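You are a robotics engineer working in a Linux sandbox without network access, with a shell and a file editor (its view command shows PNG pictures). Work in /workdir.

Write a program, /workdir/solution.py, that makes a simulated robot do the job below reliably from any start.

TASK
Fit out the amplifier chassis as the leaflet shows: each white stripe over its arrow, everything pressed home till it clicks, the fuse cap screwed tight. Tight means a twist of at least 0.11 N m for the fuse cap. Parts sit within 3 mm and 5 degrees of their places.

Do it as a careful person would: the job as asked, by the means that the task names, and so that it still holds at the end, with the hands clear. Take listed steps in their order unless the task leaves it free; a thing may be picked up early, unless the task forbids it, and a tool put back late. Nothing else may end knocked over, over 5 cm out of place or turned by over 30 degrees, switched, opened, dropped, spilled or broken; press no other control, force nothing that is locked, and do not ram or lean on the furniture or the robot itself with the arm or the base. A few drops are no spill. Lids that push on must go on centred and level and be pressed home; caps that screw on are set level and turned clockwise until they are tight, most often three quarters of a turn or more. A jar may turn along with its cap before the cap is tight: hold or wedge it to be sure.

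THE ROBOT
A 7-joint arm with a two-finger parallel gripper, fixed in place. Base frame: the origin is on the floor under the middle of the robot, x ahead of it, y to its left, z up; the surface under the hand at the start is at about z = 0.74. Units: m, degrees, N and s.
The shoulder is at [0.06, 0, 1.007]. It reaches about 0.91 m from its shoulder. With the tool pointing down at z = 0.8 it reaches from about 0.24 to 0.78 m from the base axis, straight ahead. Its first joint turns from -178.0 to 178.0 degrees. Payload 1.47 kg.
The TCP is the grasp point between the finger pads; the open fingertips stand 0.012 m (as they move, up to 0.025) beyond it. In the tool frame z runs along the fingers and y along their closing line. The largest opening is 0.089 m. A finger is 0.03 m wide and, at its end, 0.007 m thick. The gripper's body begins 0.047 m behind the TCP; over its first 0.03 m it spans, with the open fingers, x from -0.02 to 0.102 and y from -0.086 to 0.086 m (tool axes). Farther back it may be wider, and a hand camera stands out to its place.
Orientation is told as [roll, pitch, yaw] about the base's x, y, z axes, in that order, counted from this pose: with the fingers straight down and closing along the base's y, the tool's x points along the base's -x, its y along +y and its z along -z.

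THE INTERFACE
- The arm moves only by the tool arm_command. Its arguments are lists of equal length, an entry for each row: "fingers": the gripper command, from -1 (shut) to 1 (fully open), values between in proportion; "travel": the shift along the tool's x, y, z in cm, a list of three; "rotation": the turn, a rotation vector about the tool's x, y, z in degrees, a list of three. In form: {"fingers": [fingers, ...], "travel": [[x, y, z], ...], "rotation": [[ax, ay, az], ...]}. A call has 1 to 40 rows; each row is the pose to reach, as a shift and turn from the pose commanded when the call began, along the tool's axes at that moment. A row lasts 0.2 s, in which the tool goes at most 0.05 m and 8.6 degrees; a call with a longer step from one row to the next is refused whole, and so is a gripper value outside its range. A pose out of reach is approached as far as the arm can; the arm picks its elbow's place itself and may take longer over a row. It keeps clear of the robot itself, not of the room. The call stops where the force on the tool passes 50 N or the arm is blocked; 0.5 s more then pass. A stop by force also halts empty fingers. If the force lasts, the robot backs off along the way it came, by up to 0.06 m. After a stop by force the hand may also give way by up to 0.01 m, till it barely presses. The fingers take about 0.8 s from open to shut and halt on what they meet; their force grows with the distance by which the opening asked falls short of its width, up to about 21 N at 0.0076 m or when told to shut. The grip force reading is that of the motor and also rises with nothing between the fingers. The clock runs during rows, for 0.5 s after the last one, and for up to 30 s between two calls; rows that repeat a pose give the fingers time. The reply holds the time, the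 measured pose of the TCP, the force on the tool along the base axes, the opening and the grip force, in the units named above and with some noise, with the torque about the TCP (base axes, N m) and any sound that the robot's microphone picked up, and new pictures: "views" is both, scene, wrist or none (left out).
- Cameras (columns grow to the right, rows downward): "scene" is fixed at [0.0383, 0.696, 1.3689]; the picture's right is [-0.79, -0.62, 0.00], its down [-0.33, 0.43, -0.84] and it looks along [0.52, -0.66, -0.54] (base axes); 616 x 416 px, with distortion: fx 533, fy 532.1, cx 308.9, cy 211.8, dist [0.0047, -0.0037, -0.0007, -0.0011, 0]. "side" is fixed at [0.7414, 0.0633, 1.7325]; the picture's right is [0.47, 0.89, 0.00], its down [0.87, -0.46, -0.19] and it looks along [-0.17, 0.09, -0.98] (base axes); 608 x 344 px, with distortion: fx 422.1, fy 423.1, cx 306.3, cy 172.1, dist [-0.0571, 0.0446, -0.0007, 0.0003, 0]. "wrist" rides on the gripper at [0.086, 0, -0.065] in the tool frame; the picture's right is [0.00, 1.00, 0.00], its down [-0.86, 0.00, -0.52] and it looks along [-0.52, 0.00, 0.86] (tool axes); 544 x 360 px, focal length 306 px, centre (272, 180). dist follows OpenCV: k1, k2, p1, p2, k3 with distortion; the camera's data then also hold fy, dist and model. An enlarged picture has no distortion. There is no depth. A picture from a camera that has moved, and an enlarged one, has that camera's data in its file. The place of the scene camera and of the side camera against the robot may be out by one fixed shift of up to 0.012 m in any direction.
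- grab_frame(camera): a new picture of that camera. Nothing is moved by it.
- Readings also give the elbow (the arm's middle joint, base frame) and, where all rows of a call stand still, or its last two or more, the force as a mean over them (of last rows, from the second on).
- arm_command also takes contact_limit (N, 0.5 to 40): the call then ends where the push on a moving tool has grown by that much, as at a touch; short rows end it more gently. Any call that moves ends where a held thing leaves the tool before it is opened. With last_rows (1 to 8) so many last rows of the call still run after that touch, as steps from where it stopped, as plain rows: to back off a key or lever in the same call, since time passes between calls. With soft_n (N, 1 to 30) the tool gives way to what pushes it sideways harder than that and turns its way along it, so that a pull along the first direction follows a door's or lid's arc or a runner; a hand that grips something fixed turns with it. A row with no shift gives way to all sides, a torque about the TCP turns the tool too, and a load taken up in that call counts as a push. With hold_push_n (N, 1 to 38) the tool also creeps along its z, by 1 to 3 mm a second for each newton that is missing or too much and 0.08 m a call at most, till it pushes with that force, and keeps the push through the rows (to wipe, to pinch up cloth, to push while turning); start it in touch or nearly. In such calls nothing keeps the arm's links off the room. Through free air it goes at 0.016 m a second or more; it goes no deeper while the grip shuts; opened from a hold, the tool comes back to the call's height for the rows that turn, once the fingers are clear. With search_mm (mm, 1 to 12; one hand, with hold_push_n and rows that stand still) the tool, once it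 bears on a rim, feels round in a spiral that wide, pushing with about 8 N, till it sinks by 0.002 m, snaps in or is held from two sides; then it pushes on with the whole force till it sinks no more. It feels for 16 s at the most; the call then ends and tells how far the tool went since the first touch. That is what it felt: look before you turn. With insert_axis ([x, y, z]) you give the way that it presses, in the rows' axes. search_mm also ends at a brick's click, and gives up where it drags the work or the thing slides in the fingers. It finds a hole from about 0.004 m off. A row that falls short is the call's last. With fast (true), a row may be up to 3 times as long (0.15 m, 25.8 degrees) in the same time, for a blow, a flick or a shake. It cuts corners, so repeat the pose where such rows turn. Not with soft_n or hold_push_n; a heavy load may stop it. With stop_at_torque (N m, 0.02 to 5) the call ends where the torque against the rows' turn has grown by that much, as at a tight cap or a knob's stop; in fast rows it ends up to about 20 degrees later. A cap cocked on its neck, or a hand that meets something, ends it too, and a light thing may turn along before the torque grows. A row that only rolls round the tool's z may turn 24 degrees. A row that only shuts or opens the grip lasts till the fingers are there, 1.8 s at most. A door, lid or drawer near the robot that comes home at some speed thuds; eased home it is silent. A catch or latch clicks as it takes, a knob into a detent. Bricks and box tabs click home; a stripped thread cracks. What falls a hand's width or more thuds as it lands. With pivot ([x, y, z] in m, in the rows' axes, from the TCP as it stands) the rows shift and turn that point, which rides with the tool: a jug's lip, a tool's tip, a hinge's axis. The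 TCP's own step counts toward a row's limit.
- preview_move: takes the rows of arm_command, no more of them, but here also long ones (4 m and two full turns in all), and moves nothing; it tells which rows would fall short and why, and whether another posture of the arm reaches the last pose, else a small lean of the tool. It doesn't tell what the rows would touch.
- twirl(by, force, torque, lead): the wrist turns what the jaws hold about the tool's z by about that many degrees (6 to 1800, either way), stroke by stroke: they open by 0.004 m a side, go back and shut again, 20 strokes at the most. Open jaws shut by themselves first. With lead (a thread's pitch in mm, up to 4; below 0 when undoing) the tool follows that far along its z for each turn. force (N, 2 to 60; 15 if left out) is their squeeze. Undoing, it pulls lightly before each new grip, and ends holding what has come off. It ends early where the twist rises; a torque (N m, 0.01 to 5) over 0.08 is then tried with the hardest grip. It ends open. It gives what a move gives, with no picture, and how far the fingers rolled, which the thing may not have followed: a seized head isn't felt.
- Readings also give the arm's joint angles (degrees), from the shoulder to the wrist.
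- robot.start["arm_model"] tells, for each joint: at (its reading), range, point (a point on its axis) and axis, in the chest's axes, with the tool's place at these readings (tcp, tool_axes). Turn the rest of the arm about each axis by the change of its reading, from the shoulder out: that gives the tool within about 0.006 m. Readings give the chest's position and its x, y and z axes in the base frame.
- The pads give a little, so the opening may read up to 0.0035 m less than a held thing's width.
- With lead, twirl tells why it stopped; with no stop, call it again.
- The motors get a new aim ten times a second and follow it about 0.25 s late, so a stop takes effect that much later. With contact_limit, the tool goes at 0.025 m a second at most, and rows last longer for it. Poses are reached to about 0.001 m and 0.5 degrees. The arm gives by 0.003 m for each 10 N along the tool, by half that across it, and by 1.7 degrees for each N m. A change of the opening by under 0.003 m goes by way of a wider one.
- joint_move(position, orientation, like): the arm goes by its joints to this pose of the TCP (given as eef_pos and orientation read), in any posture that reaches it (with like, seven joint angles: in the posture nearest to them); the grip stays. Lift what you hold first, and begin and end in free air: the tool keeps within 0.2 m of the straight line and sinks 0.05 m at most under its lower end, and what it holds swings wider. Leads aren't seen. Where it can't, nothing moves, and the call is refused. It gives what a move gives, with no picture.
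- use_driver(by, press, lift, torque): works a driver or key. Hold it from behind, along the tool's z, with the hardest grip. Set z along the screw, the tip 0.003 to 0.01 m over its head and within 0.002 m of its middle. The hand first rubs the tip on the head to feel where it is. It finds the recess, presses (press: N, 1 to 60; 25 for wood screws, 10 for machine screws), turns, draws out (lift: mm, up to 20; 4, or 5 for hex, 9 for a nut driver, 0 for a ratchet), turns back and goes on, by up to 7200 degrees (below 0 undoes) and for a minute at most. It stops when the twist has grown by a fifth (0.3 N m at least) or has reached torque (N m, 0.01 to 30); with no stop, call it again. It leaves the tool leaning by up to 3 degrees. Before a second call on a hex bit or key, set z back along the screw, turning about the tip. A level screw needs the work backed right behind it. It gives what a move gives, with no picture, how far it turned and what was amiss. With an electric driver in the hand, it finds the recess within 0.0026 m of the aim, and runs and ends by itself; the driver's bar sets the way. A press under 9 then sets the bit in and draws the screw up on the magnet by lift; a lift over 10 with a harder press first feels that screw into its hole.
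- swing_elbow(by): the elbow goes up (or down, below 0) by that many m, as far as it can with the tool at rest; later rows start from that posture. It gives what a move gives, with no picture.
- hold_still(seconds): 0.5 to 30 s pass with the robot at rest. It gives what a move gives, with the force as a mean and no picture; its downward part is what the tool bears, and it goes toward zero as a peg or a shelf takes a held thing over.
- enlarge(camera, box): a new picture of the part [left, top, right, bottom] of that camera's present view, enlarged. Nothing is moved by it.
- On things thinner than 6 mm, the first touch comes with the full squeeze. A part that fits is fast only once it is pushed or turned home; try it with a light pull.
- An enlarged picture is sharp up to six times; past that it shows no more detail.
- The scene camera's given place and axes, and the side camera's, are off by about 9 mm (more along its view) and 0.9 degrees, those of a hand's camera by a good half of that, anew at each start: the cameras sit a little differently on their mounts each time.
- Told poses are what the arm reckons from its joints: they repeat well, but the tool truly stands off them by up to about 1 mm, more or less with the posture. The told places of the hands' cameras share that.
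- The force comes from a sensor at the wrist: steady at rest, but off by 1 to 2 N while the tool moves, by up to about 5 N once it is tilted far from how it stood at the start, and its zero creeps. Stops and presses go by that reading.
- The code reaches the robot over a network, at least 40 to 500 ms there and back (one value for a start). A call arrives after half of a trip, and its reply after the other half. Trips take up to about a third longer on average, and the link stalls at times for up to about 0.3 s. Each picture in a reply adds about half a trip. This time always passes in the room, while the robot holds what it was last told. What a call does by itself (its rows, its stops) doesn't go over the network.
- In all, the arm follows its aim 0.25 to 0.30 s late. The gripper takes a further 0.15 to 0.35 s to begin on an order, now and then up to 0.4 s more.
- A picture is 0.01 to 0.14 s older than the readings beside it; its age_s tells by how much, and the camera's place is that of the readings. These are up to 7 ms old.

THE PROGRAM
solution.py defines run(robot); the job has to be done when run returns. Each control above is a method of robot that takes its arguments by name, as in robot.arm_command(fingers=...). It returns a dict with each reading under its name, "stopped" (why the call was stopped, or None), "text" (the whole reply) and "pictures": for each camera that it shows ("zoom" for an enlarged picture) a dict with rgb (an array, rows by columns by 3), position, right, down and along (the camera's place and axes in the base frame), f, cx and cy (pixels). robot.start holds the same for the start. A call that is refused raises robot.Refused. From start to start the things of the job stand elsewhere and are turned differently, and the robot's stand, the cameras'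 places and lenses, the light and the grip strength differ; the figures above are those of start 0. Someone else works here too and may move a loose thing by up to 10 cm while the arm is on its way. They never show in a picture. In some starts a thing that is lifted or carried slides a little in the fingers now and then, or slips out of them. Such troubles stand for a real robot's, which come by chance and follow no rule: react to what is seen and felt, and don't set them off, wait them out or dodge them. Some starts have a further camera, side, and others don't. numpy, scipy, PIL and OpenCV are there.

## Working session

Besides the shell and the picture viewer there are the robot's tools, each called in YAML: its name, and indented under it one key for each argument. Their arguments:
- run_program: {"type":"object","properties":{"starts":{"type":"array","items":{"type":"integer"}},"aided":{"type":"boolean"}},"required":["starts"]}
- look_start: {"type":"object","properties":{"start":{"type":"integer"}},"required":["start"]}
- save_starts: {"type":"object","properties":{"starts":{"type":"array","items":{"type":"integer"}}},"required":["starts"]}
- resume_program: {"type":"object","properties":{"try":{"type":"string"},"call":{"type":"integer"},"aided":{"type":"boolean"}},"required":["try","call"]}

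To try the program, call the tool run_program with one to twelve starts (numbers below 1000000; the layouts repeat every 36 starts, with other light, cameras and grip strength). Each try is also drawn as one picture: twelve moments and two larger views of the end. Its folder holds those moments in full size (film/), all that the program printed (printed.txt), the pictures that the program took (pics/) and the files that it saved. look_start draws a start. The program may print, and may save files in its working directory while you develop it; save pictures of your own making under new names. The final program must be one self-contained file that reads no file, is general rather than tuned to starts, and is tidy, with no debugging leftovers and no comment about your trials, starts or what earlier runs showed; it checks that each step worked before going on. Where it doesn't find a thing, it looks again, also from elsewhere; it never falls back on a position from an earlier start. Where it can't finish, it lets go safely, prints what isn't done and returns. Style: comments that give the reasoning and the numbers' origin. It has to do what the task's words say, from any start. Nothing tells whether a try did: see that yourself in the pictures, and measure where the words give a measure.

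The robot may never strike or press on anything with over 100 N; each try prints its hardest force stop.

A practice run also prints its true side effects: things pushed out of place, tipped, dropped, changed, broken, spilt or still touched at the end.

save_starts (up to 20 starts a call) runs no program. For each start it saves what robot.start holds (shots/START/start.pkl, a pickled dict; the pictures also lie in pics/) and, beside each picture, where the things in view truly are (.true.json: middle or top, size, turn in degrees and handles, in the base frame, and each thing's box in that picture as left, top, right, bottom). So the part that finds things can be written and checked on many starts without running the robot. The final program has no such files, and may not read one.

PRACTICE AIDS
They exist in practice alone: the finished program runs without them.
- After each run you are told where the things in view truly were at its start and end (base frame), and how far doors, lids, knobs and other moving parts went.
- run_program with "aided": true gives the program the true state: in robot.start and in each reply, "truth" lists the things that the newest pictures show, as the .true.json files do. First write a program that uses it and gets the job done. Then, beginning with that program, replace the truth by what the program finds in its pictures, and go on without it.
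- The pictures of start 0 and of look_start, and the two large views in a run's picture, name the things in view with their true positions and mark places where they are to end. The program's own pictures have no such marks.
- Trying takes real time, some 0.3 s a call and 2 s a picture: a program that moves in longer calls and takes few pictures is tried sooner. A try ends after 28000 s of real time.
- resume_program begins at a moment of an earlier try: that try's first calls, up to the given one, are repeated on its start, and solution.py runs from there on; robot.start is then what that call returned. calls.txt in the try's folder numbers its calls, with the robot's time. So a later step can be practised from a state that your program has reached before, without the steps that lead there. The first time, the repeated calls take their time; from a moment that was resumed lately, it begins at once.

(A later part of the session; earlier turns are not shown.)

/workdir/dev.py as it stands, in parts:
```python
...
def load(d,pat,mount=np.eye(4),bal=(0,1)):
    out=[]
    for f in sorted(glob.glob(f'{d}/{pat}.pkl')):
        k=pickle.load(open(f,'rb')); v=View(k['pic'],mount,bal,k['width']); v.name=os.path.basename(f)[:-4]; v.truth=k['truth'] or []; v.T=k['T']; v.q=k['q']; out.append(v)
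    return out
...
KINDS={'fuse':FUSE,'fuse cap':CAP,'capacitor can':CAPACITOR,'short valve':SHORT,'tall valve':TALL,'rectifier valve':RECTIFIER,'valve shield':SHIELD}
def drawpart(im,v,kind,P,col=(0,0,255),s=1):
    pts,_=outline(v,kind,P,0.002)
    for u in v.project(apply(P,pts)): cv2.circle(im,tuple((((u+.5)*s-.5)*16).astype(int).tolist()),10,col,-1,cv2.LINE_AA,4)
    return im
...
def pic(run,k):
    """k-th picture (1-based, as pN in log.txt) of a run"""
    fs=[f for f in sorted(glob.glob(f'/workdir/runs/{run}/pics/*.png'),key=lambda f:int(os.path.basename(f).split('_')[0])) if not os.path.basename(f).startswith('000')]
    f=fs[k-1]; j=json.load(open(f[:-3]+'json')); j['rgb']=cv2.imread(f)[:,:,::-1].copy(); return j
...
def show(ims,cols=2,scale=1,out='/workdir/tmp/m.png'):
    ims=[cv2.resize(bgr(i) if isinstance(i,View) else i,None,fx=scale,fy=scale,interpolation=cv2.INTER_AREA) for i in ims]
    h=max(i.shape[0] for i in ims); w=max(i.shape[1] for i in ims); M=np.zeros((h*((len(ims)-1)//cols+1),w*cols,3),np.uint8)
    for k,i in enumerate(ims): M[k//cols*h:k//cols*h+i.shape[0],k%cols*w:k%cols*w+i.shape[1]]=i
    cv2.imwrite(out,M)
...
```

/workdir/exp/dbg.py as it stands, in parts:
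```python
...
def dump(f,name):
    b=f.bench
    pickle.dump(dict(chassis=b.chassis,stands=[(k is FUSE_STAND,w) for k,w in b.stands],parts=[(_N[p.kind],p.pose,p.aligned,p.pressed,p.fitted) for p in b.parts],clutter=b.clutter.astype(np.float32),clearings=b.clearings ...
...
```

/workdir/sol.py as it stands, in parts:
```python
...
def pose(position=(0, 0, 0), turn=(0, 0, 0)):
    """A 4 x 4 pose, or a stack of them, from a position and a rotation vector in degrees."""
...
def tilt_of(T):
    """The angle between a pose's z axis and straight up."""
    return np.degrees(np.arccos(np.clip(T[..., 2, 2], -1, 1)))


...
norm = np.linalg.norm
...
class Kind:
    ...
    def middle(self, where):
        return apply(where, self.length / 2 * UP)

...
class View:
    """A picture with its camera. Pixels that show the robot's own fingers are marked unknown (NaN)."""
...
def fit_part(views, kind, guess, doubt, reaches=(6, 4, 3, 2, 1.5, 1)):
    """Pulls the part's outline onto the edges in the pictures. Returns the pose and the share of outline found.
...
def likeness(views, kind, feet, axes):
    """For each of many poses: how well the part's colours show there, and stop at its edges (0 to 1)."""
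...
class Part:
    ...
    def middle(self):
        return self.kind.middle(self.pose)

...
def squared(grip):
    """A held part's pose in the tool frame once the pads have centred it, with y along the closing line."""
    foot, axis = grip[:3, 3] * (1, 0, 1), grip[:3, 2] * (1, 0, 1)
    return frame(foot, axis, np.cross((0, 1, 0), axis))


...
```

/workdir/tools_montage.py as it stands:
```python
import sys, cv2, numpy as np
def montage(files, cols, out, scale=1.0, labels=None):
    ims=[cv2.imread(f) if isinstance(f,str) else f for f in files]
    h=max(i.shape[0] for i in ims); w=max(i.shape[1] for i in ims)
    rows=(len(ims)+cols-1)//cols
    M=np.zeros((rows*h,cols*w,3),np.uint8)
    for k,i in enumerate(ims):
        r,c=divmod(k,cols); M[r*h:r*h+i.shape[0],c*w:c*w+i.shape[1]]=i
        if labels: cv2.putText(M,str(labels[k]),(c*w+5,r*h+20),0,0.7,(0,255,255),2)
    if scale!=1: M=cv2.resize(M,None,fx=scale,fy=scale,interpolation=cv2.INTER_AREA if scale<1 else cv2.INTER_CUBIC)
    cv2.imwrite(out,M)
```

```bash
cd /workdir && ./lg 737 110 345 "swing_elbow|probe|   stripe" | head -70
```

```text
 118 274 p44 locate fuse cap sc 0.69 0.68 err[ 0.5 0.8 -2.3] tilt 0.0/0 aligned [341. 522. 824.]
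 118 274 p44 home True [ 0.1 -0.4 -1.5] turn -150.0
 123 285 p45 approach share 0.72 [-0. 0.1 -0. ] err[ 0.5 0.9 -2.3] tilt 0.0/0 open 12 miss [-0.1 0.5 0.4] [ 87.7 34.7 -31.8 95. 21.3 56.2 -56.5]
 124 331 p45 twirl ['fingers rolled: 720.0', 'strokes: 5'] [71.5, 30.7, -11.6, 96.3, 7.1, 53.3, 132.4]
 125 367 p45 twirl ['fingers rolled: 334.0', 'strokes: 4', 'stopped: the twist at the wrist rose to the torque asked for'] [62.9, 30.3, -1.1, 96.5, -0.1, 52.9, 69.9]
 126 369 p45 [771 85] == step capacitor
 130 380 p47 locate capacitor sc 0.79 0.28 err[1. 0.3 0. ] tilt 90.0/90 dir 0.3 [427. 50. 757.]
 130 380 p47 plan 6.2 pick 1.5 lean 65 hole [263. 655. 744.]
 135 393 p48 approach share 0.57 [-0.3 -0.4 -0. ] err[ 0.7 -0. 0. ] tilt 90.0/90 dir 0.3 open 12 miss [ 0.4 -0.2 -0.3] [ 21.1 26.2 -20.5 117.5 17.7 63.9 4.8]
 137 398 p48 arm_command ['stopped in row 8: the held thing left the tool; the commanded pose is now the measured one'] [21.6, 20.7, -21.4, 116.6, 14.9, 69.7, 7.0]
 137 398 p48 !! pick the capacitor slipped out of the fingers
 191 480 p75 [942 132] stock [('capaci', 89), ('rectif', 90), ('shield', 0), ('short ', 0), ('short ', 0), ('tall v', 90), ('tall v', 88)] missing [] 2
 195 520 p77 locate capacitor sc 0.79 0.23 err[0.2 0.2 0.5] tilt 90.6/91 dir -1.9 [446. 67. 757.]
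 195 520 p77 plan 7.4 pick 3.1 lean 55 hole [263. 655. 744.]
 200 535 p78 approach share 0.59 [ 0.5 -0.2 -0. ] err[0.7 0. 0.5] tilt 90.6/91 dir -1.9 open 12 miss [ 0.2 -1. 0.4] [ 30.8 42.2 -31.6 97.6 23.6 83.8 -5.6]
 202 539 p78 picked w 33.5
 204 546 p79 grip share 0.52 foot [-1.5 0. 0.9] [0. 1.2 0. ] err[-0.1 -0.5 1.4] tilt 0.3/1
 205 546 p80 sight [-0.4 0.7 0. ] 0.95
 226 594 p83 locate capacitor sc 0.62 0.62 err[-0. 0.9 -0.5] tilt 0.0/0 stripe -0.1 aligned [262. 657. 786.]
 226 594 p83 plan 0.3 pick 0.3 lean 0 socket [388. 474. 800.]
 230 609 p84 approach share 0.63 [0.2 0.2 0. ] err[ 0.2 1.1 -0.5] tilt 0.0/0 open 12 miss [0.4 0.5 0.2] [ 74.7 55. -3.3 60.6 3.2 64.7 -37.5]
 232 613 p84 picked w 33.1
 234 619 p85 grip share 0.59 foot [ 1.1 -0. -0.8] [-0. -1.5 -0. ] err[ 1.7 -0.6 2.4] tilt 0.2/0 stripe 0.0
 235 619 p86 sight [-0.2 -0.4 0. ] 
 247 654 p88 locate capacitor sc 0.56 0.56 err[ 0.7 0.1 -0.9] tilt 0.0/0 stripe -0.0 aligned [388. 474. 841.]
 247 654 p88 home True [ 0.4 -0.3 -0.9] turn -0.0
 247 654 p88 [1122 145] == step short valve
 257 680 p93 locate short valve sc 0.74 0.74 err[ 1.1 0.1 -0.4] tilt 0.0/0 stripe -152.3 [618. 220. 776.]
 257 680 p93 plan 4.6 pick 0.8 lean 0 hole [582. 263. 744.]
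 264 701 p94 approach share 0.69 [ 0. -1. -0.] err[ 1.1 -0.9 -0.4] tilt 0.0/0 open 12 miss [-0.1 0.1 0.3] [ 44.1 39.4 -27.8 94. 21.8 52.4 62.5]
 266 706 p94 picked w 28.1
 268 708 p95 grip share 0.20 foot [ 0.1 -0. -0. ] [ 0. -0.2 0. ] err[ 0.6 -0.6 8.3] tilt 0.2/1
 269 708 p96 sight [-0.5 -0.3 -0. ] 0.87
 301 774 p96 !! put the short valve did not go into the hole
 301 774 p96 plan 3.8 pick 0.0 lean 0 hole [518. 200. 744.]
 304 782 p97 grip share 0.17 foot [-0.1 0. -0.6] [ 0. -0.2 -0. ] err[-0. 0.3 10.9] tilt 0.2/0
 305 782 p98 sight [-1.5 -0.7 -0. ] 0.86
 337 842 p98 !! put the short valve did not go into the hole
 337 842 p98 plan 3.8 pick 0.0 lean 0 hole [454. 136. 744.]
 339 845 p99 grip share 0.20 foot [-0.1 0. -0.5] [ 0. -0.1 -0. ] err[ 0.1 1.2 11.4] tilt 0.2/1
 340 845 p100 sight [-1. -1.3 -0. ] 0.88
```

```bash
cd /workdir && ./lg 737 262 312 "swing_elbow|   stripe" | head -50
```

```text
 264 701 p94 approach share 0.69 [ 0. -1. -0.] err[ 1.1 -0.9 -0.4] tilt 0.0/0 open 12 miss [-0.1 0.1 0.3] [ 44.1 39.4 -27.8 94. 21.8 52.4 62.5]
 266 706 p94 picked w 28.1
 268 708 p95 grip share 0.20 foot [ 0.1 -0. -0. ] [ 0. -0.2 0. ] err[ 0.6 -0.6 8.3] tilt 0.2/1
 269 708 p96 sight [-0.5 -0.3 -0. ] 0.87
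 271 713 p96 probe aim [0. 0.] at [-0.2 -0.8 17.4] F [ 0. 0.4 -0.1] 
 272 715 p96 probe aim [0. 0.] at [ 0.2 -0.2 8.8] F [0.2 0.4 0.5] stop 
 274 720 p96 probe aim [1.3 0. ] at [1.3 0.1 9.1] F [0.1 0.5 0.5] stop 
 276 724 p96 probe aim [0.7 1.1] at [0.9 1.1 9.1] F [-0.4 0.9 0.4] stop 
 278 728 p96 probe aim [-0.7 1.1] at [-0.7 0.9 8.7] F [0.2 0.6 0.3] stop 
 280 733 p96 probe aim [-1.3 0. ] at [-1.2 -0. 8.9] F [0. 0.7 0.2] stop 
 282 737 p96 probe aim [-0.7 -1.1] at [-0.3 -1. 9. ] F [0.4 0.6 0.2] stop 
 284 742 p96 probe aim [ 0.7 -1.1] at [ 0.3 -1.3 8.9] F [0.3 0.3 0.2] stop 
 286 745 p96 probe aim [2.8 0. ] at [ 3. -0.1 16.7] F [0. 0.3 0. ] stop 
 288 749 p96 probe aim [2. 2.] at [ 1.8 2.2 17.9] F [0.1 0.5 0.4] stop 
 290 752 p96 probe aim [0. 2.8] at [-0.1 2.6 17.3] F [0.5 0.2 0.2] stop 
 292 755 p96 probe aim [-2. 2.] at [-1.8 2.6 17.4] F [0.1 0.5 0.6] stop 
 294 759 p96 probe aim [-2.8 0. ] at [-2.5 0.1 8.9] F [0.3 0.5 0.7] stop 
 296 764 p96 probe aim [-2. -2.] at [-1.6 -2. 9.2] F [0. 0.5 0.8] stop 
 298 769 p96 probe aim [ 0. -2.8] at [-0.2 -2.8 9. ] F [0.3 0.7 0.3] stop 
 300 772 p96 probe aim [ 2. -2.] at [ 1.8 -1.8 16.8] F [-0.2 0.9 0.2] stop 
 300 772 p96 feel hole False probes 15.0
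 301 774 p96 !! put the short valve did not go into the hole
 301 774 p96 plan 3.8 pick 0.0 lean 0 hole [518. 200. 744.]
 304 782 p97 grip share 0.17 foot [-0.1 0. -0.6] [ 0. -0.2 -0. ] err[-0. 0.3 10.9] tilt 0.2/0
 305 782 p98 sight [-1.5 -0.7 -0. ] 0.86
 307 786 p98 probe aim [0. 0.] at [-0.7 -0.4 17.5] F [ 0.3 0.8 -0.2] 
 308 789 p98 probe aim [0. 0.] at [-0.4 -0.3 11.2] F [0.2 0.7 0.9] stop 
 310 793 p98 probe aim [1.3 0. ] at [ 1.7 -0.4 11.1] F [0.4 0.7 0.5] stop 
 312 797 p98 probe aim [0.7 1.1] at [ 0.6 1.7 11.4] F [0.2 0.4 0.6] stop 
```

```bash
cd /workdir && cat > t_grip.py <<'E'
from dev import *
def cases(pat='02*'):
    out=[]
    for f in sorted(glob.glob(f'runs/{pat}/grip*.pkl')):
        c=pickle.load(open(f,'rb')); c['run']=f.split('/')[1]; c['n']=int(f.split('grip')[1][:-4]); k=c['k']=KINDS[c['kind']]
        G=[t for t in c['truth'] if t['name']==c['kind'] and 'centre' in t]
        if not G: continue
        P=c['tool']@c['grip']; g=min(G,key=lambda t:norm(k.middle(P)-t['centre']))
        c['true']=np.array(g['centre']); c['g']=g; c['d']=(c['true']-k.middle(P))*1e3
        if norm(c['d'])<40: out.append(c)
    return out
def gview(c): return View(pic(c['run'],c['pic']),c['mount'],c['balance'],c['width']+.002)
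if __name__=='__main__':
    C=cases(); print(len(C))
    for c in C:
        S=c['tool']@squared(c['grip']); d=c['d']@S[:3,:3]
        if norm(d)>2.8 or c['g'].get('tilt',0)-tilt_of(S)>2.5: print(c['run'][-3:],c['n'],c['kind'],d.round(1),'lean %.0f'%(180-tilt_of(c['tool'])),'tilt %.0f/%s'%(tilt_of(S),c['g'].get('tilt')))
    for name in KINDS:
        D=np.array([c['d']@(c['tool']@squared(c['grip']))[:3,:3] for c in C if c['kind']==name]); D=D[norm(D,axis=1)<3]
        if len(D): print(name,len(D),D.mean(0).round(1),D.std(0).round(1))
E
python t_grip.py
```

```text
169
733 136 capacitor can [-3.  -0.4 -0. ] lean 55 tilt 0/3
733 171 capacitor can [-3.1  0.8 -0.1] lean 55 tilt 0/3
736 130 capacitor can [-0.5 -0.7  0.1] lean 75 tilt 0/3
737 234 capacitor can [ 1.7  0.4 -2.4] lean 0 tilt 0/0
737 268 short valve [ 0.7  0.4 -8.3] lean 0 tilt 0/1
737 304 short valve [  0.3  -0.  -10.9] lean 0 tilt 0/0
737 339 short valve [  1.2  -0.1 -11.4] lean 0 tilt 0/1
737 374 short valve [  0.8  -0.3 -10.3] lean 0 tilt 0/1
737 409 short valve [ -2.7  -1.5 -14.4] lean 0 tilt 0/9
739 224 capacitor can [ -0.6   0.  -18.1] lean 1 tilt 0/0
739 368 tall valve [ 1.7 -0.1 -4. ] lean 0 tilt 0/0
740 130 capacitor can [-18.3  -0.2   1.7] lean 20 tilt 90/90
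740 278 tall valve [  1.2  -0.4 -10.6] lean 0 tilt 0/1
742 319 tall valve [-0.5 -0.5 -2.3] lean 75 tilt 0/3
742 413 rectifier valve [-0.4  0.4 -3.2] lean 75 tilt 0/2
744 350 tall valve [ 1.8  0.3 -2.1] lean 0 tilt 0/0
744 380 rectifier valve [-0.8 -0.6 -2.3] lean 75 tilt 0/3
fuse 12 [0.4 0.1 0.2] [1.  0.4 0.3]
fuse cap 12 [ 0.9 -0.1  0.4] [0.9 0.5 0.2]
capacitor can 27 [-0.1  0.  -0.1] [0.9 0.5 0.7]
short valve 26 [ 0.6  0.1 -0.2] [0.9 0.4 0.7]
tall valve 44 [ 0.5  0.  -0.2] [1.  0.5 0.8]
rectifier valve 25 [ 0.6  0.1 -0.4] [0.9 0.5 0.7]
valve shield 11 [0.  0.  0.5] [0.5 0.5 0.3]
```

```bash
cd /workdir && ./px <<'E'
from t_grip import *
C=cases(); ims=[]
for r,n in ((733,136),(737,268),(737,409),(739,224),(739,368),(740,130),(740,278),(742,413),(744,350)):
    c=[c for c in C if c['run'].endswith(str(r)) and c['n']==n][0]; v=gview(c); im=bgr(v)
    drawpart(im,v,c['k'],c['tool']@c['grip']); cv2.putText(im,'%d %d'%(r,n),(5,20),0,.6,(0,255,255),2); ims.append(im)
show(ims,3,0.8)
E
```

```text
(no output)
```

View /workdir/tmp/m.png

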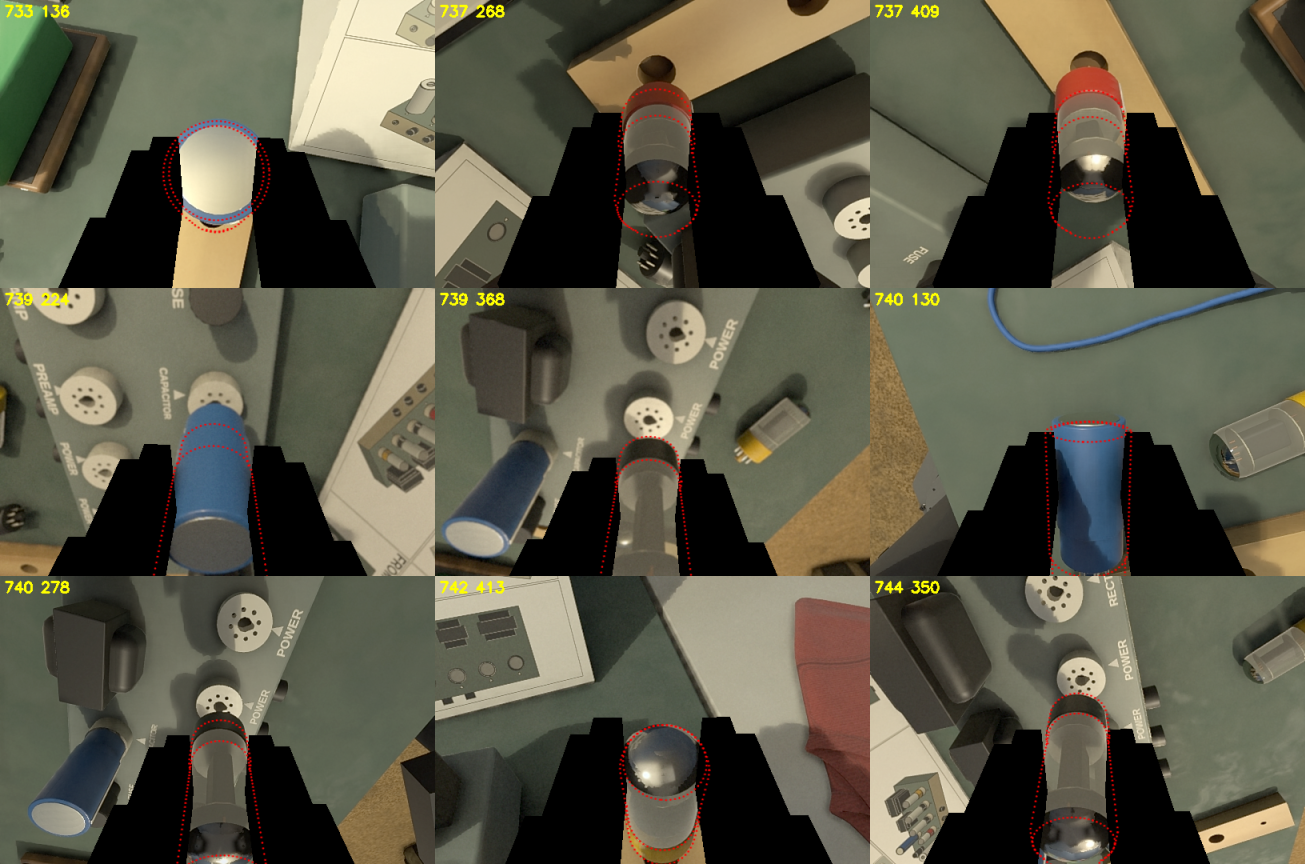

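```bash
cd /workdir && cat > t_grip2.py <<'E'
from t_grip import *
def one(c):
    v=gview(c); k=c['k']; S=c['tool']@squared(c['grip']); d=c['d']@S[:3,:3]; lean=180-tilt_of(c['tool'])
    out=[]
    dirs=[(0,0,-1)] if lean<30 and tilt_of(S)<30 else [(0,0,-1),(1,0,0),(-1,0,0),(.7,0,-.7),(-.7,0,-.7)]
    for s,w in [(0,dirs[0])]+[(s,w) for w in dirs for s in (4,8,12,16,20,24)]:
        G=S@pose(np.multiply(w,s/1000))
        P,e=fit_part([v],k,G,(.7,.3,1.5,.3,1.,.01),(3,2,1.5,1))
        l=likeness([v],k,P[None,:3,3],P[None,:3,2])[0]
        out.append((s,e,l,*((k.middle(P)-k.middle(S))@S[:3,:3]*1e3)))
    return c['run'][-3:],c['n'],c['kind'],lean,d,np.array(out)
if __name__=='__main__':
    cv2.setNumThreads(1)
    from multiprocessing import Pool
    with Pool(2) as p: R=p.map(one,cases())
    pickle.dump(R,open('tmp/grip2.pkl','wb'))
E
time python t_grip2.py; ./px <<'E'
import pickle,numpy as np
np.set_printoptions(precision=2,suppress=True,linewidth=200)
R=pickle.load(open('tmp/grip2.pkl','rb'))
for r,n,k,lean,d,o in R:
    sc=o[:,1]*np.sqrt(o[:,2]+.05)*np.exp(-o[:,0]/100); b=o[sc.argmax()]
    if np.linalg.norm(d)>3.3 or np.linalg.norm(b[3:]-d)>2.8: print(r,n,k[:6],'%.0f'%lean,'true',d.round(1),'first',o[0,1:].round(2),'best',b)
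E
```

```text
732 394 rectif 0 true [2.  0.8 0.1] first [ 0.36  0.   -0.09 -0.   -0.75] best [ 4.    0.39  0.    0.29  0.01 -2.57]
733 136 capaci 55 true [-3.  -0.4 -0. ] first [ 0.29  0.   -0.22  0.01  0.22] best [ 4.    0.56  0.   -2.59  0.03 -3.15]
733 171 capaci 55 true [-3.1  0.8 -0.1] first [ 0.34  0.   -0.15  0.01  0.1 ] best [ 4.    0.39  0.   -2.69 -0.01 -3.  ]
733 281 short  15 true [ 0.7 -0.1  0.5] first [ 0.56  0.    0.01  0.   -0.56] best [ 12.     0.22   0.36   0.07  -0.01 -11.64]
733 335 tall v 75 true [-1.2  0.7 -0.7] first [ 0.48  0.51  0.09  0.07 -0.24] best [ 4.    0.47  0.86 -0.25  0.03 -3.68]
733 384 tall v 75 true [-0.5 -0.1  0.3] first [ 0.68  0.    0.1   0.09 -0.44] best [ 4.    0.44  0.61 -2.6   0.02 -3.34]
735 365 tall v 0 true [ 0.7  0.4 -0.1] first [ 0.49  0.    0.04 -0.   -0.06] best [ 12.     0.47   0.17  -0.14   0.01 -12.71]
736 130 capaci 75 true [-0.5 -0.7  0.1] first [ 0.39  0.86  0.07 -0.03 -0.18] best [ 4.    0.47  0.85 -2.88 -0.06 -3.  ]
736 336 tall v 0 true [ 2.1 -0.3 -0. ] first [ 0.23  0.    0.04 -0.    0.07] best [ 16.     0.3    0.    -0.12  -0.   -16.36]
736 444 rectif 0 true [0.  0.3 0.4] first [ 0.33  0.   -0.11 -0.02 -0.54] best [ 4.    0.4   0.    0.28 -0.01 -2.77]
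737 268 short  0 true [ 0.7  0.4 -8.3] first [ 0.22  0.    0.04 -0.01  0.03] best [ 8.    0.53  0.    0.03  0.03 -8.35]
737 304 short  0 true [  0.3  -0.  -10.9] first [ 0.16  0.   -0.1   0.01 -0.32] best [ 12.     0.7    0.     0.06   0.03 -12.38]
737 339 short  0 true [  1.2  -0.1 -11.4] first [ 0.17  0.   -0.11  0.01 -0.35] best [ 12.     0.66   0.     0.07   0.   -12.42]
737 374 short  0 true [  0.8  -0.3 -10.3] first [ 0.26  0.   -0.07  0.01 -0.26] best [ 12.     0.5    0.     0.17   0.   -11.43]
737 409 short  0 true [ -2.7  -1.5 -14.4] first [0.26 0.   0.18 0.   0.58] best [ 24.     0.42   1.03   0.14  -0.02 -23.6 ]
738 404 tall v 0 true [ 2.  -0.1  0.6] first [ 0.38  0.    0.05  0.01 -0.3 ] best [ 8.    0.38  0.03 -0.05  0.01 -8.43]
739 202 capaci 75 true [ 0.1 -0.9  0.5] first [ 0.48  0.    0.01 -0.05 -0.54] best [ 4.    0.66  0.   -2.54  0.01 -3.54]
739 224 capaci 1 true [ -0.6   0.  -18.1] first [ 0.09  0.   -0.01 -0.01 -0.01] best [ 24.     0.27   0.7    0.17   0.05 -23.26]
739 322 valve  0 true [-0.6 -0.   0.5] first [ 0.11  0.   -0.09  0.01 -0.27] best [ 4.    0.16  0.    0.13  0.01 -3.68]
739 368 tall v 0 true [ 1.7 -0.1 -4. ] first [ 0.36  0.    0.16 -0.01  0.43] best [ 0.    0.36  0.    0.16 -0.01  0.43]
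739 396 tall v 65 true [0.6 0.2 1.2] first [ 0.55  0.    0.41 -0.   -0.32] best [ 12.     0.22   0.4  -12.    -0.    -0.15]
739 437 tall v 0 true [0.7 0.6 1.3] first [ 0.53  0.   -0.07 -0.01 -0.66] best [ 8.    0.32  0.22 -0.15 -0.02 -8.6 ]
739 484 rectif 0 true [-0.1  0.1 -0.1] first [0.33 0.   0.07 0.02 0.33] best [ 4.    0.51  0.    0.09  0.01 -3.3 ]
740 130 capaci 20 true [-18.3  -0.2   1.7] first [ 0.26  0.    0.05  0.   -0.71] best [ 4.    0.34  0.    3.99 -0.   -0.04]
740 252 valve  25 true [ 0.2 -0.  -0.1] first [ 0.52  0.   -0.23  0.02 -0.49] best [ 4.    0.58  0.    0.22  0.03 -3.38]
740 278 tall v 0 true [  1.2  -0.4 -10.6] first [ 0.34  0.   -0.05 -0.   -0.08] best [ 12.     0.71   0.     0.23  -0.02 -11.37]
740 300 tall v 40 true [0.3 0.4 1.8] first [0.38 0.   0.1  0.02 0.35] best [ 4.    0.4   0.    0.29  0.   -4.02]
741 330 tall v 55 true [-0.5 -0.7 -1.7] first [ 0.63  0.   -0.01  0.   -0.31] best [ 8.    0.78  0.   -0.73 -0.02 -7.42]
741 416 rectif 35 true [-0.1  0.  -0.5] first [ 0.77  0.   -0.04  0.02 -0.59] best [ 8.    0.3   0.7  -0.02  0.01 -8.1 ]
742 413 rectif 75 true [-0.4  0.4 -3.2] first [ 0.68  0.   -0.33 -0.06  0.2 ] best [ 0.    0.68  0.   -0.33 -0.06  0.2 ]
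742 436 rectif 0 true [ 0.7 -0.4 -0.3] first [0.38 0.   0.09 0.02 0.19] best [ 4.    0.5   0.    0.15 -0.   -3.11]
744 138 capaci 65 true [-0.8  1.   0.2] first [ 0.42  0.   -0.4  -0.03  0.06] best [ 4.    0.58  0.   -2.36 -0.05 -3.28]
744 350 tall v 0 true [ 1.8  0.3 -2.1] first [ 0.53  0.   -0.09 -0.03 -0.27] best [ 16.     0.37   0.22  -0.06  -0.02 -16.21]
747 130 capaci 0 true [ 0.5 -1.4  0.4] first [ 0.5   0.    0.12 -0.03 -0.55] best [ 4.    0.6   0.   -2.75  0.   -3.19]
747 358 tall v 65 true [-0.6 -0.5 -1.7] first [ 0.56  0.88  0.18 -0.02 -0.5 ] best [ 4.    0.77  0.89  3.73  0.   -0.67]
747 403 tall v 35 true [ 0.3 -1.2 -1.3] first [0.51 0.   0.05 0.01 0.15] best [ 12.     0.27   0.19  -0.03   0.02 -12.59]
747 424 tall v 0 true [0.8 0.5 0.3] first [ 0.46  0.   -0.05  0.01 -0.82] best [ 4.    0.5   0.    0.29 -0.   -2.51]
747 450 rectif 20 true [ 1.1  1.4 -0.3] first [ 0.44  0.    0.17 -0.01  0.07] best [24.    0.32  0.86 24.06  0.01 -0.25]
747 469 rectif 65 true [-0.2  0.  -1.4] first [ 0.36  1.03  0.08  0.05 -0.34] best [ 4.    0.56  1.03  3.95  0.04 -0.39]
real	0m16.045s
user	0m30.017s
sys	0m1.141s
```

```bash
cd /workdir && ./lg 736 160 260 "swing_elbow" | cut -c1-120 | head -48; echo; ./lg 742 150 240 "swing_elbow" | cut -c1-120 | head -48
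```

```text
 165 430 p59 stripe 0.3 c0.89 facing -14
 165 430 p59 stripe 176.1 c0.07 facing 107
 165 430 p59 locate capacitor sc 0.46 0.47 err[ 0.2 1.1 -0.3] tilt 0.0/0 stripe 0.2 aligned [614. 240. 842.]
 165 430 p59 home True [ 0.4 -0. -0.3] turn 0.3
 165 430 p59 [850 103] == step short valve
 170 446 p61 stripe -32.5 c0.01 facing -12
 170 446 p61 stripe 61.7 c0.65 facing 107
 170 446 p61 locate short valve sc 0.55 0.54 err[ 0.6 0.1 -0.4] tilt 0.0/0 stripe 0.7 aligned [701. 77. 776.]
 170 446 p61 plan 0.8 pick 0.8 lean 0 socket [535. 307. 800.]
 174 458 p62 approach share 0.64 [ 0.5 0.4 -0. ] err[ 1.1 0.5 -0.4] tilt 0.0/0 open 12 miss [-0.5 0.3 -0.3] [-0.6 45. 10
 176 462 p62 picked w 28.8
 178 468 p63 grip share 0.71 foot [ 1.4 -0. -0.1] [-0. -2. 0.] err[-0.6 0.8 -0.4] tilt 0.1/0 stripe 13.9
 179 468 p64 sight [-0.5 -0.2 0. ] 
 181 472 p64 probe aim [0. 0.] at [ 0.1 -0.2 16.2] F [ 0.7 -0.4 0.1] 
 182 474 p64 probe aim [0. 0.] at [0.1 0.4 9.5] F [ 0.3 -0.3 1. ] stop 
 184 478 p64 probe aim [1.3 0. ] at [ 0.4 -0. 9.9] F [-0.1 -0.2 0.8] stop 
 186 481 p64 probe aim [0.7 1.1] at [ 0.7 0.4 10. ] F [-0.3 -0.5 0.4] stop 
 188 485 p64 probe aim [-0.7 1.1] at [0.1 0.3 9.4] F [ 1.4 -2.3 1.1] stop 
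 190 489 p64 probe aim [-1.3 0. ] at [-0.8 -0.1 9.9] F [ 2.1 -1.6 0.9] stop 
 192 492 p64 probe aim [-0.7 -1.1] at [-0.8 -0.4 9.7] F [1.8 0.6 1. ] stop 
 194 496 p64 probe aim [ 0.7 -1.1] at [ 0.1 -0. 9.8] F [0.8 0.5 1. ] stop 
 196 499 p64 probe aim [2.8 0. ] at [ 3.4 -1.2 13. ] F [ 0.5 -0.7 0.7] stop 
 198 502 p64 probe aim [2. 2.] at [ 1.3 1.6 11.4] F [ 0. -0.8 0.5] stop 
 200 506 p64 probe aim [0. 2.8] at [ 1. 3.6 12.8] F [ 0.5 -0.5 0.8] stop 
 202 509 p64 probe aim [-2. 2.] at [-2.4 1.4 12.6] F [ 0.4 -0.5 1.1] stop 
 204 512 p64 probe aim [-2.8 0. ] at [-1.4 -0.3 10.8] F [ 1.4 -0.4 0.8] stop 
 206 515 p64 probe aim [-2. -2.] at [-2.7 -1.5 12.8] F [ 0.8 -0.3 1. ] stop 
 208 518 p64 probe aim [ 0. -2.8] at [ 0.2 -2.5 12.8] F [ 0.4 -0.4 0.7] stop 
 210 522 p64 probe aim [ 2. -2.] at [ 1.9 -1.6 12.8] F [ 0.2 -0.5 0.6] stop 
 210 522 p64 feel socket False probes 15.0
 211 523 p64 !! put the short valve did not go into the socket
 211 523 p64 plan 3.8 pick 0.0 lean 0 hole [613. -66. 745.]
 213 527 p65 grip share 0.73 foot [ 1.5 -0. -0.1] [ 0. -2.1 0. ] err[0.3 0.8 0.1] tilt 0.3/0 stripe 14.2
 214 527 p66 sight [-0.5 0.8 -0. ] 0.79
 216 531 p66 probe aim [0. 0.] at [ 0.5 -0.4 17.3] F [ 0.4 -0.6 0. ] 
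 217 534 p66 probe aim [0. 0.] at [-0.3 0.5 -0.2] F [ 0.4 -0.8 0.7] stop 
 217 534 p66 feel hole True probes 1.0
 224 550 p68 stripe -14.7 c1.36 facing -19
 224 550 p68 stripe 139.9 c0.04 facing 115
 224 550 p68 locate short valve sc 0.68 0.65 err[0.8 0.5 0.1] tilt 0.0/0 stripe -0.5 aligned [612. -66. 780.]
 224 550 p68 plan 0.8 pick 0.8 lean 0 socket [535. 307. 800.]
 228 560 p69 approach share 0.64 [-0.4 -1.5 -0. ] err[ 0.3 -1. 0.1] tilt 0.0/0 open 12 miss [ 0.6 -0.1 0.2] [ 5.3 28.5 -
 230 564 p69 picked w 27.9
 232 568 p70 grip share 0.54 foot [ 1.6 0. -1.8] [-0. -2.8 -0. ] err[ 0.6 -0. 2.2] tilt 0.3/0 stripe -0.2
 233 568 p71 sight [-0.8 -0.1 0. ] 
 235 572 p71 probe aim [0. 0.] at [-0.1 0. 15.4] F [ 0.3 -0.4 -0.1] 
 236 575 p71 probe aim [0. 0.] at [ 0.8 -0.7 3. ] F [ 0.7 -1.4 0.5] stop 
 236 575 p71 feel socket True probes 1.0

 150 402 p55 probe aim [0. 0.] at [-0.5 -0.2 0.8] F [-0.8 -1.2 0.2] stop 
 150 402 p55 feel hole True probes 1.0
 158 419 p58 stripe -158.0 c1.08 facing -121
 158 419 p58 stripe 53.9 c0.08 facing 17
 158 419 p58 stripe 189.3 c0.12 facing 120
 158 419 p58 locate capacitor sc 0.39 0.39 ..0.48 err[ 0.4 0.9 -0.5] tilt 0.0/0 stripe 0.0 aligned [307. 593. 786.]
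 158 419 p58 plan 0.3 pick 0.3 lean 0 socket [468. 509. 800.]
 162 434 p59 approach share 0.55 [-0.6 -0.1 0. ] err[-0.2 0.8 -0.5] tilt 0.0/0 open 12 miss [ 0.2 -0.2 0.3] [72.7 43.4 -
 164 438 p59 picked w 33.1
 166 441 p60 grip share 0.61 foot [-0.1 -0.1 -0.8] [-0. -0.2 0. ] err[-1.1 0.4 -0.3] tilt 0.2/0 stripe -0.1
 167 441 p61 sight [-0.4 -0.2 0. ] 
 169 445 p61 probe aim [0. 0.] at [-0. -0.1 15.3] F [-0.2 -0.4 -0.8] 
 170 447 p61 probe aim [0. 0.] at [-0.6 -0.1 10.6] F [-0.9 -0.4 -0.3] stop 
 172 450 p61 probe aim [1.3 0. ] at [ 2.2 0.4 13. ] F [ 0. -0.3 0. ] stop 
 174 454 p61 probe aim [0.6 1.1] at [-0.4 0.4 11. ] F [-0.9 -0.8 -0.2] stop 
 176 457 p61 probe aim [-0.6 1.1] at [-0.8 0.3 10.5] F [-0.4 -0.8 -0.4] stop 
 178 461 p61 probe aim [-1.3 0. ] at [-0.8 0.1 10.1] F [-0.2 -1. -0.3] stop 
 180 464 p61 probe aim [-0.6 -1.1] at [-1.1 -0.6 9. ] F [-0.3 -0.4 -1. ] stop 
 182 468 p61 probe aim [ 0.6 -1.1] at [ 0.2 -1.2 10.7] F [-2. 0.1 -0.2] stop 
 184 472 p61 probe aim [2.8 0. ] at [ 4. -0.3 13. ] F [-0.2 -0.4 0.4] stop 
 186 475 p61 probe aim [2. 2.] at [ 1.8 2.3 13. ] F [ 0.1 -0.3 0.2] stop 
 188 479 p61 probe aim [0. 2.8] at [-0.2 2.8 13. ] F [-0.1 -0.3 -0.1] stop 
 190 482 p61 probe aim [-2. 2.] at [-1.2 1. 10.7] F [ 0.2 -1.4 -0.1] stop 
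 192 486 p61 probe aim [-2.8 0. ] at [-1.8 -0.3 8.8] F [ 2.3 -1.5 -0.9] stop 
 194 490 p61 probe aim [-2. -2.] at [-1.8 -1.1 9.2] F [ 2.7 1. -1.1] stop 
 196 494 p61 probe aim [ 0. -2.8] at [-0.3 -3. 13. ] F [-0.2 -0.7 0.5] stop 
 198 497 p61 probe aim [ 2. -2.] at [ 1.7 -2.2 12.9] F [-0.2 -0.4 0.2] stop 
 198 497 p61 feel socket False probes 15.0
 199 499 p61 !! put the capacitor did not go into the socket
 199 499 p61 plan 3.3 pick 0.0 lean 0 hole [652. 264. 744.]
 201 503 p62 grip share 0.56 foot [-0.3 -0. -1.2] [-0. 0. 0.] err[-1. -0.5 0. ] tilt 0.3/0 stripe 0.3
 202 503 p63 sight [-0.1 -0.2 -0. ] 0.95
 204 506 p63 probe aim [0. 0.] at [-0.5 -0.5 16.9] F [ 0. -0.3 -1. ] 
 205 510 p63 probe aim [0. 0.] at [ 0.2 -0.3 0.3] F [-0.2 -0.7 0.3] stop 
 205 510 p63 feel hole True probes 1.0
 211 524 p65 stripe -0.0 c0.57 facing 16
 211 524 p65 stripe 174.4 c0.18 facing 107
 211 524 p65 locate capacitor sc 0.57 0.57 err[-0.1 1.1 -0.5] tilt 0.0/0 stripe 0.0 aligned [654. 265. 786.]
 211 524 p65 plan 0.3 pick 0.3 lean 0 socket [468. 509. 800.]
 216 537 p66 approach share 0.60 [-0.4 -0.1 0. ] err[-0.5 0.9 -0.5] tilt 0.0/0 open 12 miss [ 0.6 -0.2 0.4] [ 31.3 45.8 
 218 542 p66 picked w 33.1
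 220 546 p67 grip share 0.61 foot [ 0.8 -0. 0.3] [-0. -0.9 0. ] err[-0.5 0.8 0.4] tilt 0.5/0 stripe -0.1
 221 546 p68 sight [-0.6 0. 0. ] 
 223 549 p68 probe aim [0. 0.] at [ 0.3 0. 15.2] F [-0.3 -0.2 -1. ] 
 224 553 p68 probe aim [0. 0.] at [ 0.3 -0.3 0.6] F [-0.1 -1.8 0.4] stop 
 224 553 p68 feel socket True probes 1.0
 225 555 p68 probe aim [ 0.3 -0.3] at [ 0.2 -0.9 -0.7] F [-0.1 -3.1 0.8] stop click
 233 579 p70 stripe -0.2 c1.10 facing -12
```

```bash
cd /workdir && ./lg 733 248 262 "probe|   stripe" | cut -c1-230; echo; ./lg 735 138 156 "probe|   stripe"| cut -c1-230; echo; ./lg 738 285 400 "probe|   stripe|swing|grip share|sight" | cut -c1-200; for s in 739 741 747; do grep -h -A3 "has moved" runs/020_start$s/log.txt | tr -s ' ' | cut -c1-150 | grep -v stock; grep -h -B3 "has moved" runs/020_start$s/log.txt | tr -s ' ' | grep locate| cut -c1-150; done
```

```text
 250 658 p67 locate short valve sc 0.75 0.74 err[ 0.1 -0.3 -1.1] tilt 0.0/0 stripe -0.6 aligned [492. -71. 834.]
 250 658 p67 home True [ 0.3 -0.1 -1.8] turn 0.1
 250 658 p67 [1148 127] == step short valve
 256 675 p69 arm_command ["out of reach, approached as far as the arm can: row 10 (row 10: the arm would meet the robot's body; short by "] [49.0, -70.9, 3.4, 171.7, -22.1, 86.0, -132.1]
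 257 676 p69 arm_command ["out of reach, approached as far as the arm can: row 5 (row 5: the arm would meet the robot's body; short by 0."] [47.5, -71.2, 4.6, 171.8, -21.1, 85.4, -133.7]
 258 678 p69 arm_command ["out of reach, approached as far as the arm can: row 5 (row 5: the arm would meet the robot's body; short by 0."] [47.7, -70.9, 4.9, 171.7, -20.9, 85.8, -133.6]
 258 678 p69 !! go the arm did not arrive (None)

 143 431 p50 arm_command ['out of reach, approached as far as the arm can: row 4 (row 4: joint 1 at its end (1 is at the shoulder); short'] [175.2, 25.8, -96.8, 154.2, 163.4, 40.4, -157.2]
 144 432 p50 arm_command ["out of reach, approached as far as the arm can: row 2 (row 2: the arm would meet the robot's body; short by 0."] [175.4, 25.9, -97.1, 154.3, 163.2, 40.5, -157.1]
 145 434 p50 arm_command ["out of reach, approached as far as the arm can: row 5 (row 5: the arm would meet the robot's body; short by 0."] [175.4, 25.9, -97.1, 154.3, 163.2, 40.5, -157.1]
 145 434 p50 !! go the arm did not arrive (None)
 146 436 p50 arm_command ['out of reach, approached as far as the arm can: row 1 (row 1: joint 1 at its end (1 is at the shoulder); short'] [175.4, 25.9, -97.1, 154.3, 163.2, 40.5, -157.1]
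 147 437 p50 arm_command ["out of reach, approached as far as the arm can: row 1 (row 1: the arm would meet the robot's body; short by 0."] [175.4, 25.9, -97.1, 154.3, 163.2, 40.5, -157.1]
 148 438 p50 arm_command ["out of reach, approached as far as the arm can: row 2 (row 2: the arm would meet the robot's body; short by 0."] [175.4, 25.9, -97.1, 154.3, 163.2, 40.5, -157.1]
 148 438 p50 !! go the arm did not arrive (None)
 152 454 p51 swing_elbow [] [91.8, 30.4, -29.4, 88.6, 24.6, 74.4, -5.6]

 287 799 p97 approach share 0.61 [ 0.6 -0.3 -0. ] err[ 1.2 -0.4 0.1] tilt 89.8/91 dir -0.5 open 57 miss [ 0.3 -0.4 -0.1] [ 9.5 67.4 13. 51.5 -20.7 42.9 17.9]
 295 814 p99 locate tall valve sc 0.21 0.13 ..0.64 err[-0. -0.4 -0. ] tilt 90.0/91 dir -0.8 [792. 209. 756.]
 295 814 p99 plan NONE 0
 295 814 p99 nudge inf
 295 814 p99 !! nudge there is no way to move the tall valve
 351 902 p126 [1537 205] stock [('rectif', 91), ('tall v', 89)] missing [] 2
 355 942 p128 locate tall valve sc 0.59 0.30 err[-0.2 -0.7 0.1] tilt 89.7/91 dir -0.6 [792. 208. 756.]
 355 942 p128 plan 20.8 pick 9.5 lean -75 mat [312. 501. 756.]
 359 954 p129 approach share 0.68 [ 0.9 -0.2 -0. ] err[ 0.8 -0.8 0.1] tilt 89.7/91 dir -0.6 open 5 miss [0.3 0.1 0.2] [15.8 66.5 -3.2 50.4 9. 45.8 18.5]
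 361 958 p129 picked w 31.9
 373 984 p133 locate tall valve sc 0.51 0.22 err[-0.2 -1.3 0.8] tilt 90.6/91 dir 0.1 [289. 459. 756.]
 373 984 p133 plan 5.6 pick 1.5 lean -45 hole [689. 82. 745.]
 378 998 p134 approach share 0.63 [0.3 0.2 0. ] err[ 0.1 -1.1 0.8] tilt 90.6/91 dir 0.1 open 12 miss [ 0.5 -0.1 -0.1] [ 64.5 30.5 3. 150.9 8.9 -47.3 -1.7]
 380 1002 p134 picked w 29.7
 395 1039 p139 locate tall valve sc 0.43 0.42 ..0.71 err[ 0.1 -1.1 0.1] tilt 0.0/0 stripe 0.3 aligned [689. 83. 791.]
 395 1039 p139 plan 0.4 pick 0.4 lean 0 socket [594. 226. 800.]
 400 1056 p140 approach share 0.74 [ 1. -0.5 -0. ] err[ 1.1 -1.7 0.1] tilt 0.0/0 open 12 miss [ 0.3 0.3 -0.1] [-147.5 -46.9 144.5 81.4 29.3 61. 22. ]
 91 195 p40 !! approach the fuse cap has moved
 93 203 p40 swing_elbow [] [-17.1, -50.6, -16.5, 150.5, -21.6, 49.4, 16.9]
 150 300 p69 locate fuse cap sc 0.51 0.51 err[-0.2 -0.1 0.2] tilt 0.0/0 aligned [598. 455. 752.]
 89 189 p39 locate fuse cap sc 0.49 0.48 ..0.60 err[ 2.8 -0.7 -3. ] tilt 0.0/0 aligned [601. 454. 749.]
 128 403 p48 !! approach the capacitor has moved
 140 425 p53 swing_elbow [] [-83.6, -51.3, 19.9, 149.5, 26.2, 51.0, -20.4]
 143 430 p54 swing_elbow [] [-80.7, -54.9, 26.7, 148.6, 36.0, 55.6, -28.6]
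 146 434 p55 swing_elbow [] [-78.7, -60.0, 32.9, 147.4, 45.8, 62.4, -35.7]
 126 396 p47 locate capacitor sc 0.63 0.31 err[ 0.2 -0.5 0. ] tilt 89.9/90 dir 0.5 [ 7. -395. 757.]
 267 721 p88 !! approach the shield has moved
 325 828 p117 locate shield sc 0.54 0.54 err[-1.7 1.3 -0.5] tilt 0.0/0 aligned [445. 95. 778.]
 325 828 p117 plan 1.7 pick 0.2 lean 0 socket [618. 362. 798.]
 265 713 p87 locate shield sc 0.60 0.60 err[-2. 1. -0.5] tilt 0.0/0 aligned [376. 127. 778.]
```

```bash
cd /workdir && grep -h "locate capac" runs/020_start741/log.txt | head -2 | tr -s ' '; ./px <<'E'
import glob,re,numpy as np
for f in sorted(glob.glob('runs/0[12][09]_start*/log.txt')):
    J=[]
    for l in open(f):
        if ' approach share' in l:
            J.append([float(x) for x in re.findall(r'-?\d+\.?\d*',l.rsplit('[',1)[1])])
    J=np.array(J)
    if len(J): print(f[14:17],len(J),'flip',(abs(J[:,2])>70).sum(),'J1 %.0f..%.0f J2min %.0f J3 %.0f J4max %.0f J5 %.0f J7 %.0f'%(J[:,0].min(),J[:,0].max(),J[:,1].min(),abs(J[:,2]).max(),J[:,3].max(),abs(J[:,4]).max(),abs(J[:,6]).max()))
E
./lg 735 126 143 "probe|   stripe" | cut -c1-160; sed -n 140,143p runs/020_start735/calls.txt | cut -c1-200
```

```text
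 126 396 p47 locate capacitor sc 0.63 0.31 err[ 0.2 -0.5 0. ] tilt 89.9/90 dir 0.5 [ 7. -395. 757.]
 192 542 p77 locate capacitor sc 0.76 0.29 err[ 0. -0.4 1. ] tilt 91.3/90 dir -0.6 [ -18. -444. 758.]
363 15 flip 0 J1 -5..78 J2min 8 J3 35 J4max 146 J5 57 J7 108
364 18 flip 0 J1 -32..65 J2min 9 J3 41 J4max 146 J5 23 J7 98
365 15 flip 0 J1 2..114 J2min -8 J3 37 J4max 166 J5 95 J7 112
366 18 flip 0 J1 -58..28 J2min 4 J3 34 J4max 146 J5 36 J7 101
368 16 flip 0 J1 -26..64 J2min 6 J3 42 J4max 145 J5 84 J7 108
369 21 flip 0 J1 1..106 J2min -9 J3 62 J4max 160 J5 87 J7 111
370 17 flip 0 J1 -0..76 J2min -4 J3 25 J4max 162 J5 106 J7 116
372 19 flip 0 J1 2..39 J2min -14 J3 26 J4max 172 J5 39 J7 104
373 13 flip 0 J1 -60..7 J2min -8 J3 38 J4max 163 J5 42 J7 74
374 15 flip 0 J1 4..63 J2min -4 J3 43 J4max 159 J5 52 J7 146
375 8 flip 0 J1 99..108 J2min 12 J3 23 J4max 136 J5 22 J7 98
383 15 flip 1 J1 -73..82 J2min -13 J3 130 J4max 162 J5 73 J7 134
732 16 flip 0 J1 -29..60 J2min -11 J3 41 J4max 160 J5 65 J7 155
733 14 flip 0 J1 -65..40 J2min -8 J3 44 J4max 165 J5 74 J7 99
735 15 flip 0 J1 19..104 J2min 0 J3 57 J4max 154 J5 76 J7 117
736 15 flip 6 J1 -155..62 J2min -65 J3 166 J4max 157 J5 71 J7 163
737 8 flip 0 J1 21..90 J2min -5 J3 34 J4max 161 J5 24 J7 107
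738 16 flip 3 J1 -148..79 J2min -47 J3 158 J4max 151 J5 52 J7 97
739 16 flip 0 J1 -31..60 J2min -5 J3 50 J4max 154 J5 99 J7 114
740 15 flip 0 J1 -9..75 J2min 0 J3 34 J4max 149 J5 68 J7 110
741 14 flip 0 J1 -111..-24 J2min -10 J3 26 J4max 166 J5 58 J7 106
742 16 flip 0 J1 16..89 J2min 2 J3 43 J4max 149 J5 23 J7 99
744 14 flip 0 J1 -55..-2 J2min 7 J3 32 J4max 144 J5 54 J7 120
747 17 flip 0 J1 -48..64 J2min 4 J3 52 J4max 145 J5 58 J7 110
 127 389 p47 locate capacitor sc 0.79 0.29 err[ 0.8 -0.6 0.1] tilt 89.6/90 dir -0.1 [312. 217. 757.]
 127 389 p47 plan 8.2 pick 3.5 lean 65 hole [212. 524. 744.]
 132 403 p48 approach share 0.62 [-0.1 0.4 -0. ] err[ 0.7 -0.2 0.1] tilt 89.6/90 dir -0.1 open 12 miss [ 0. 0.3 -0.3] [ 18.9 0.4 7.9 154.1 48. 36.4 24.5]
 134 407 p48 picked w 33.5
 136 414 p49 grip share 0.56 foot [ 0.8 0. -0.6] [ 0. -0.5 0. ] err[0.9 0.3 0.8] tilt 0.1/1
 137 414 p50 sight [ 0.2 -0.1 0. ] 0.94
 143 431 p50 arm_command ['out of reach, approached as far as the arm can: row 4 (row 4: joint 1 at its end (1 is at the shoulder); short'] [175.2, 25.8, -96.8,
140 422.8 s arm_command
141 424.5 s arm_command
142 426.4 s arm_command
143 430.9 s arm_command
```

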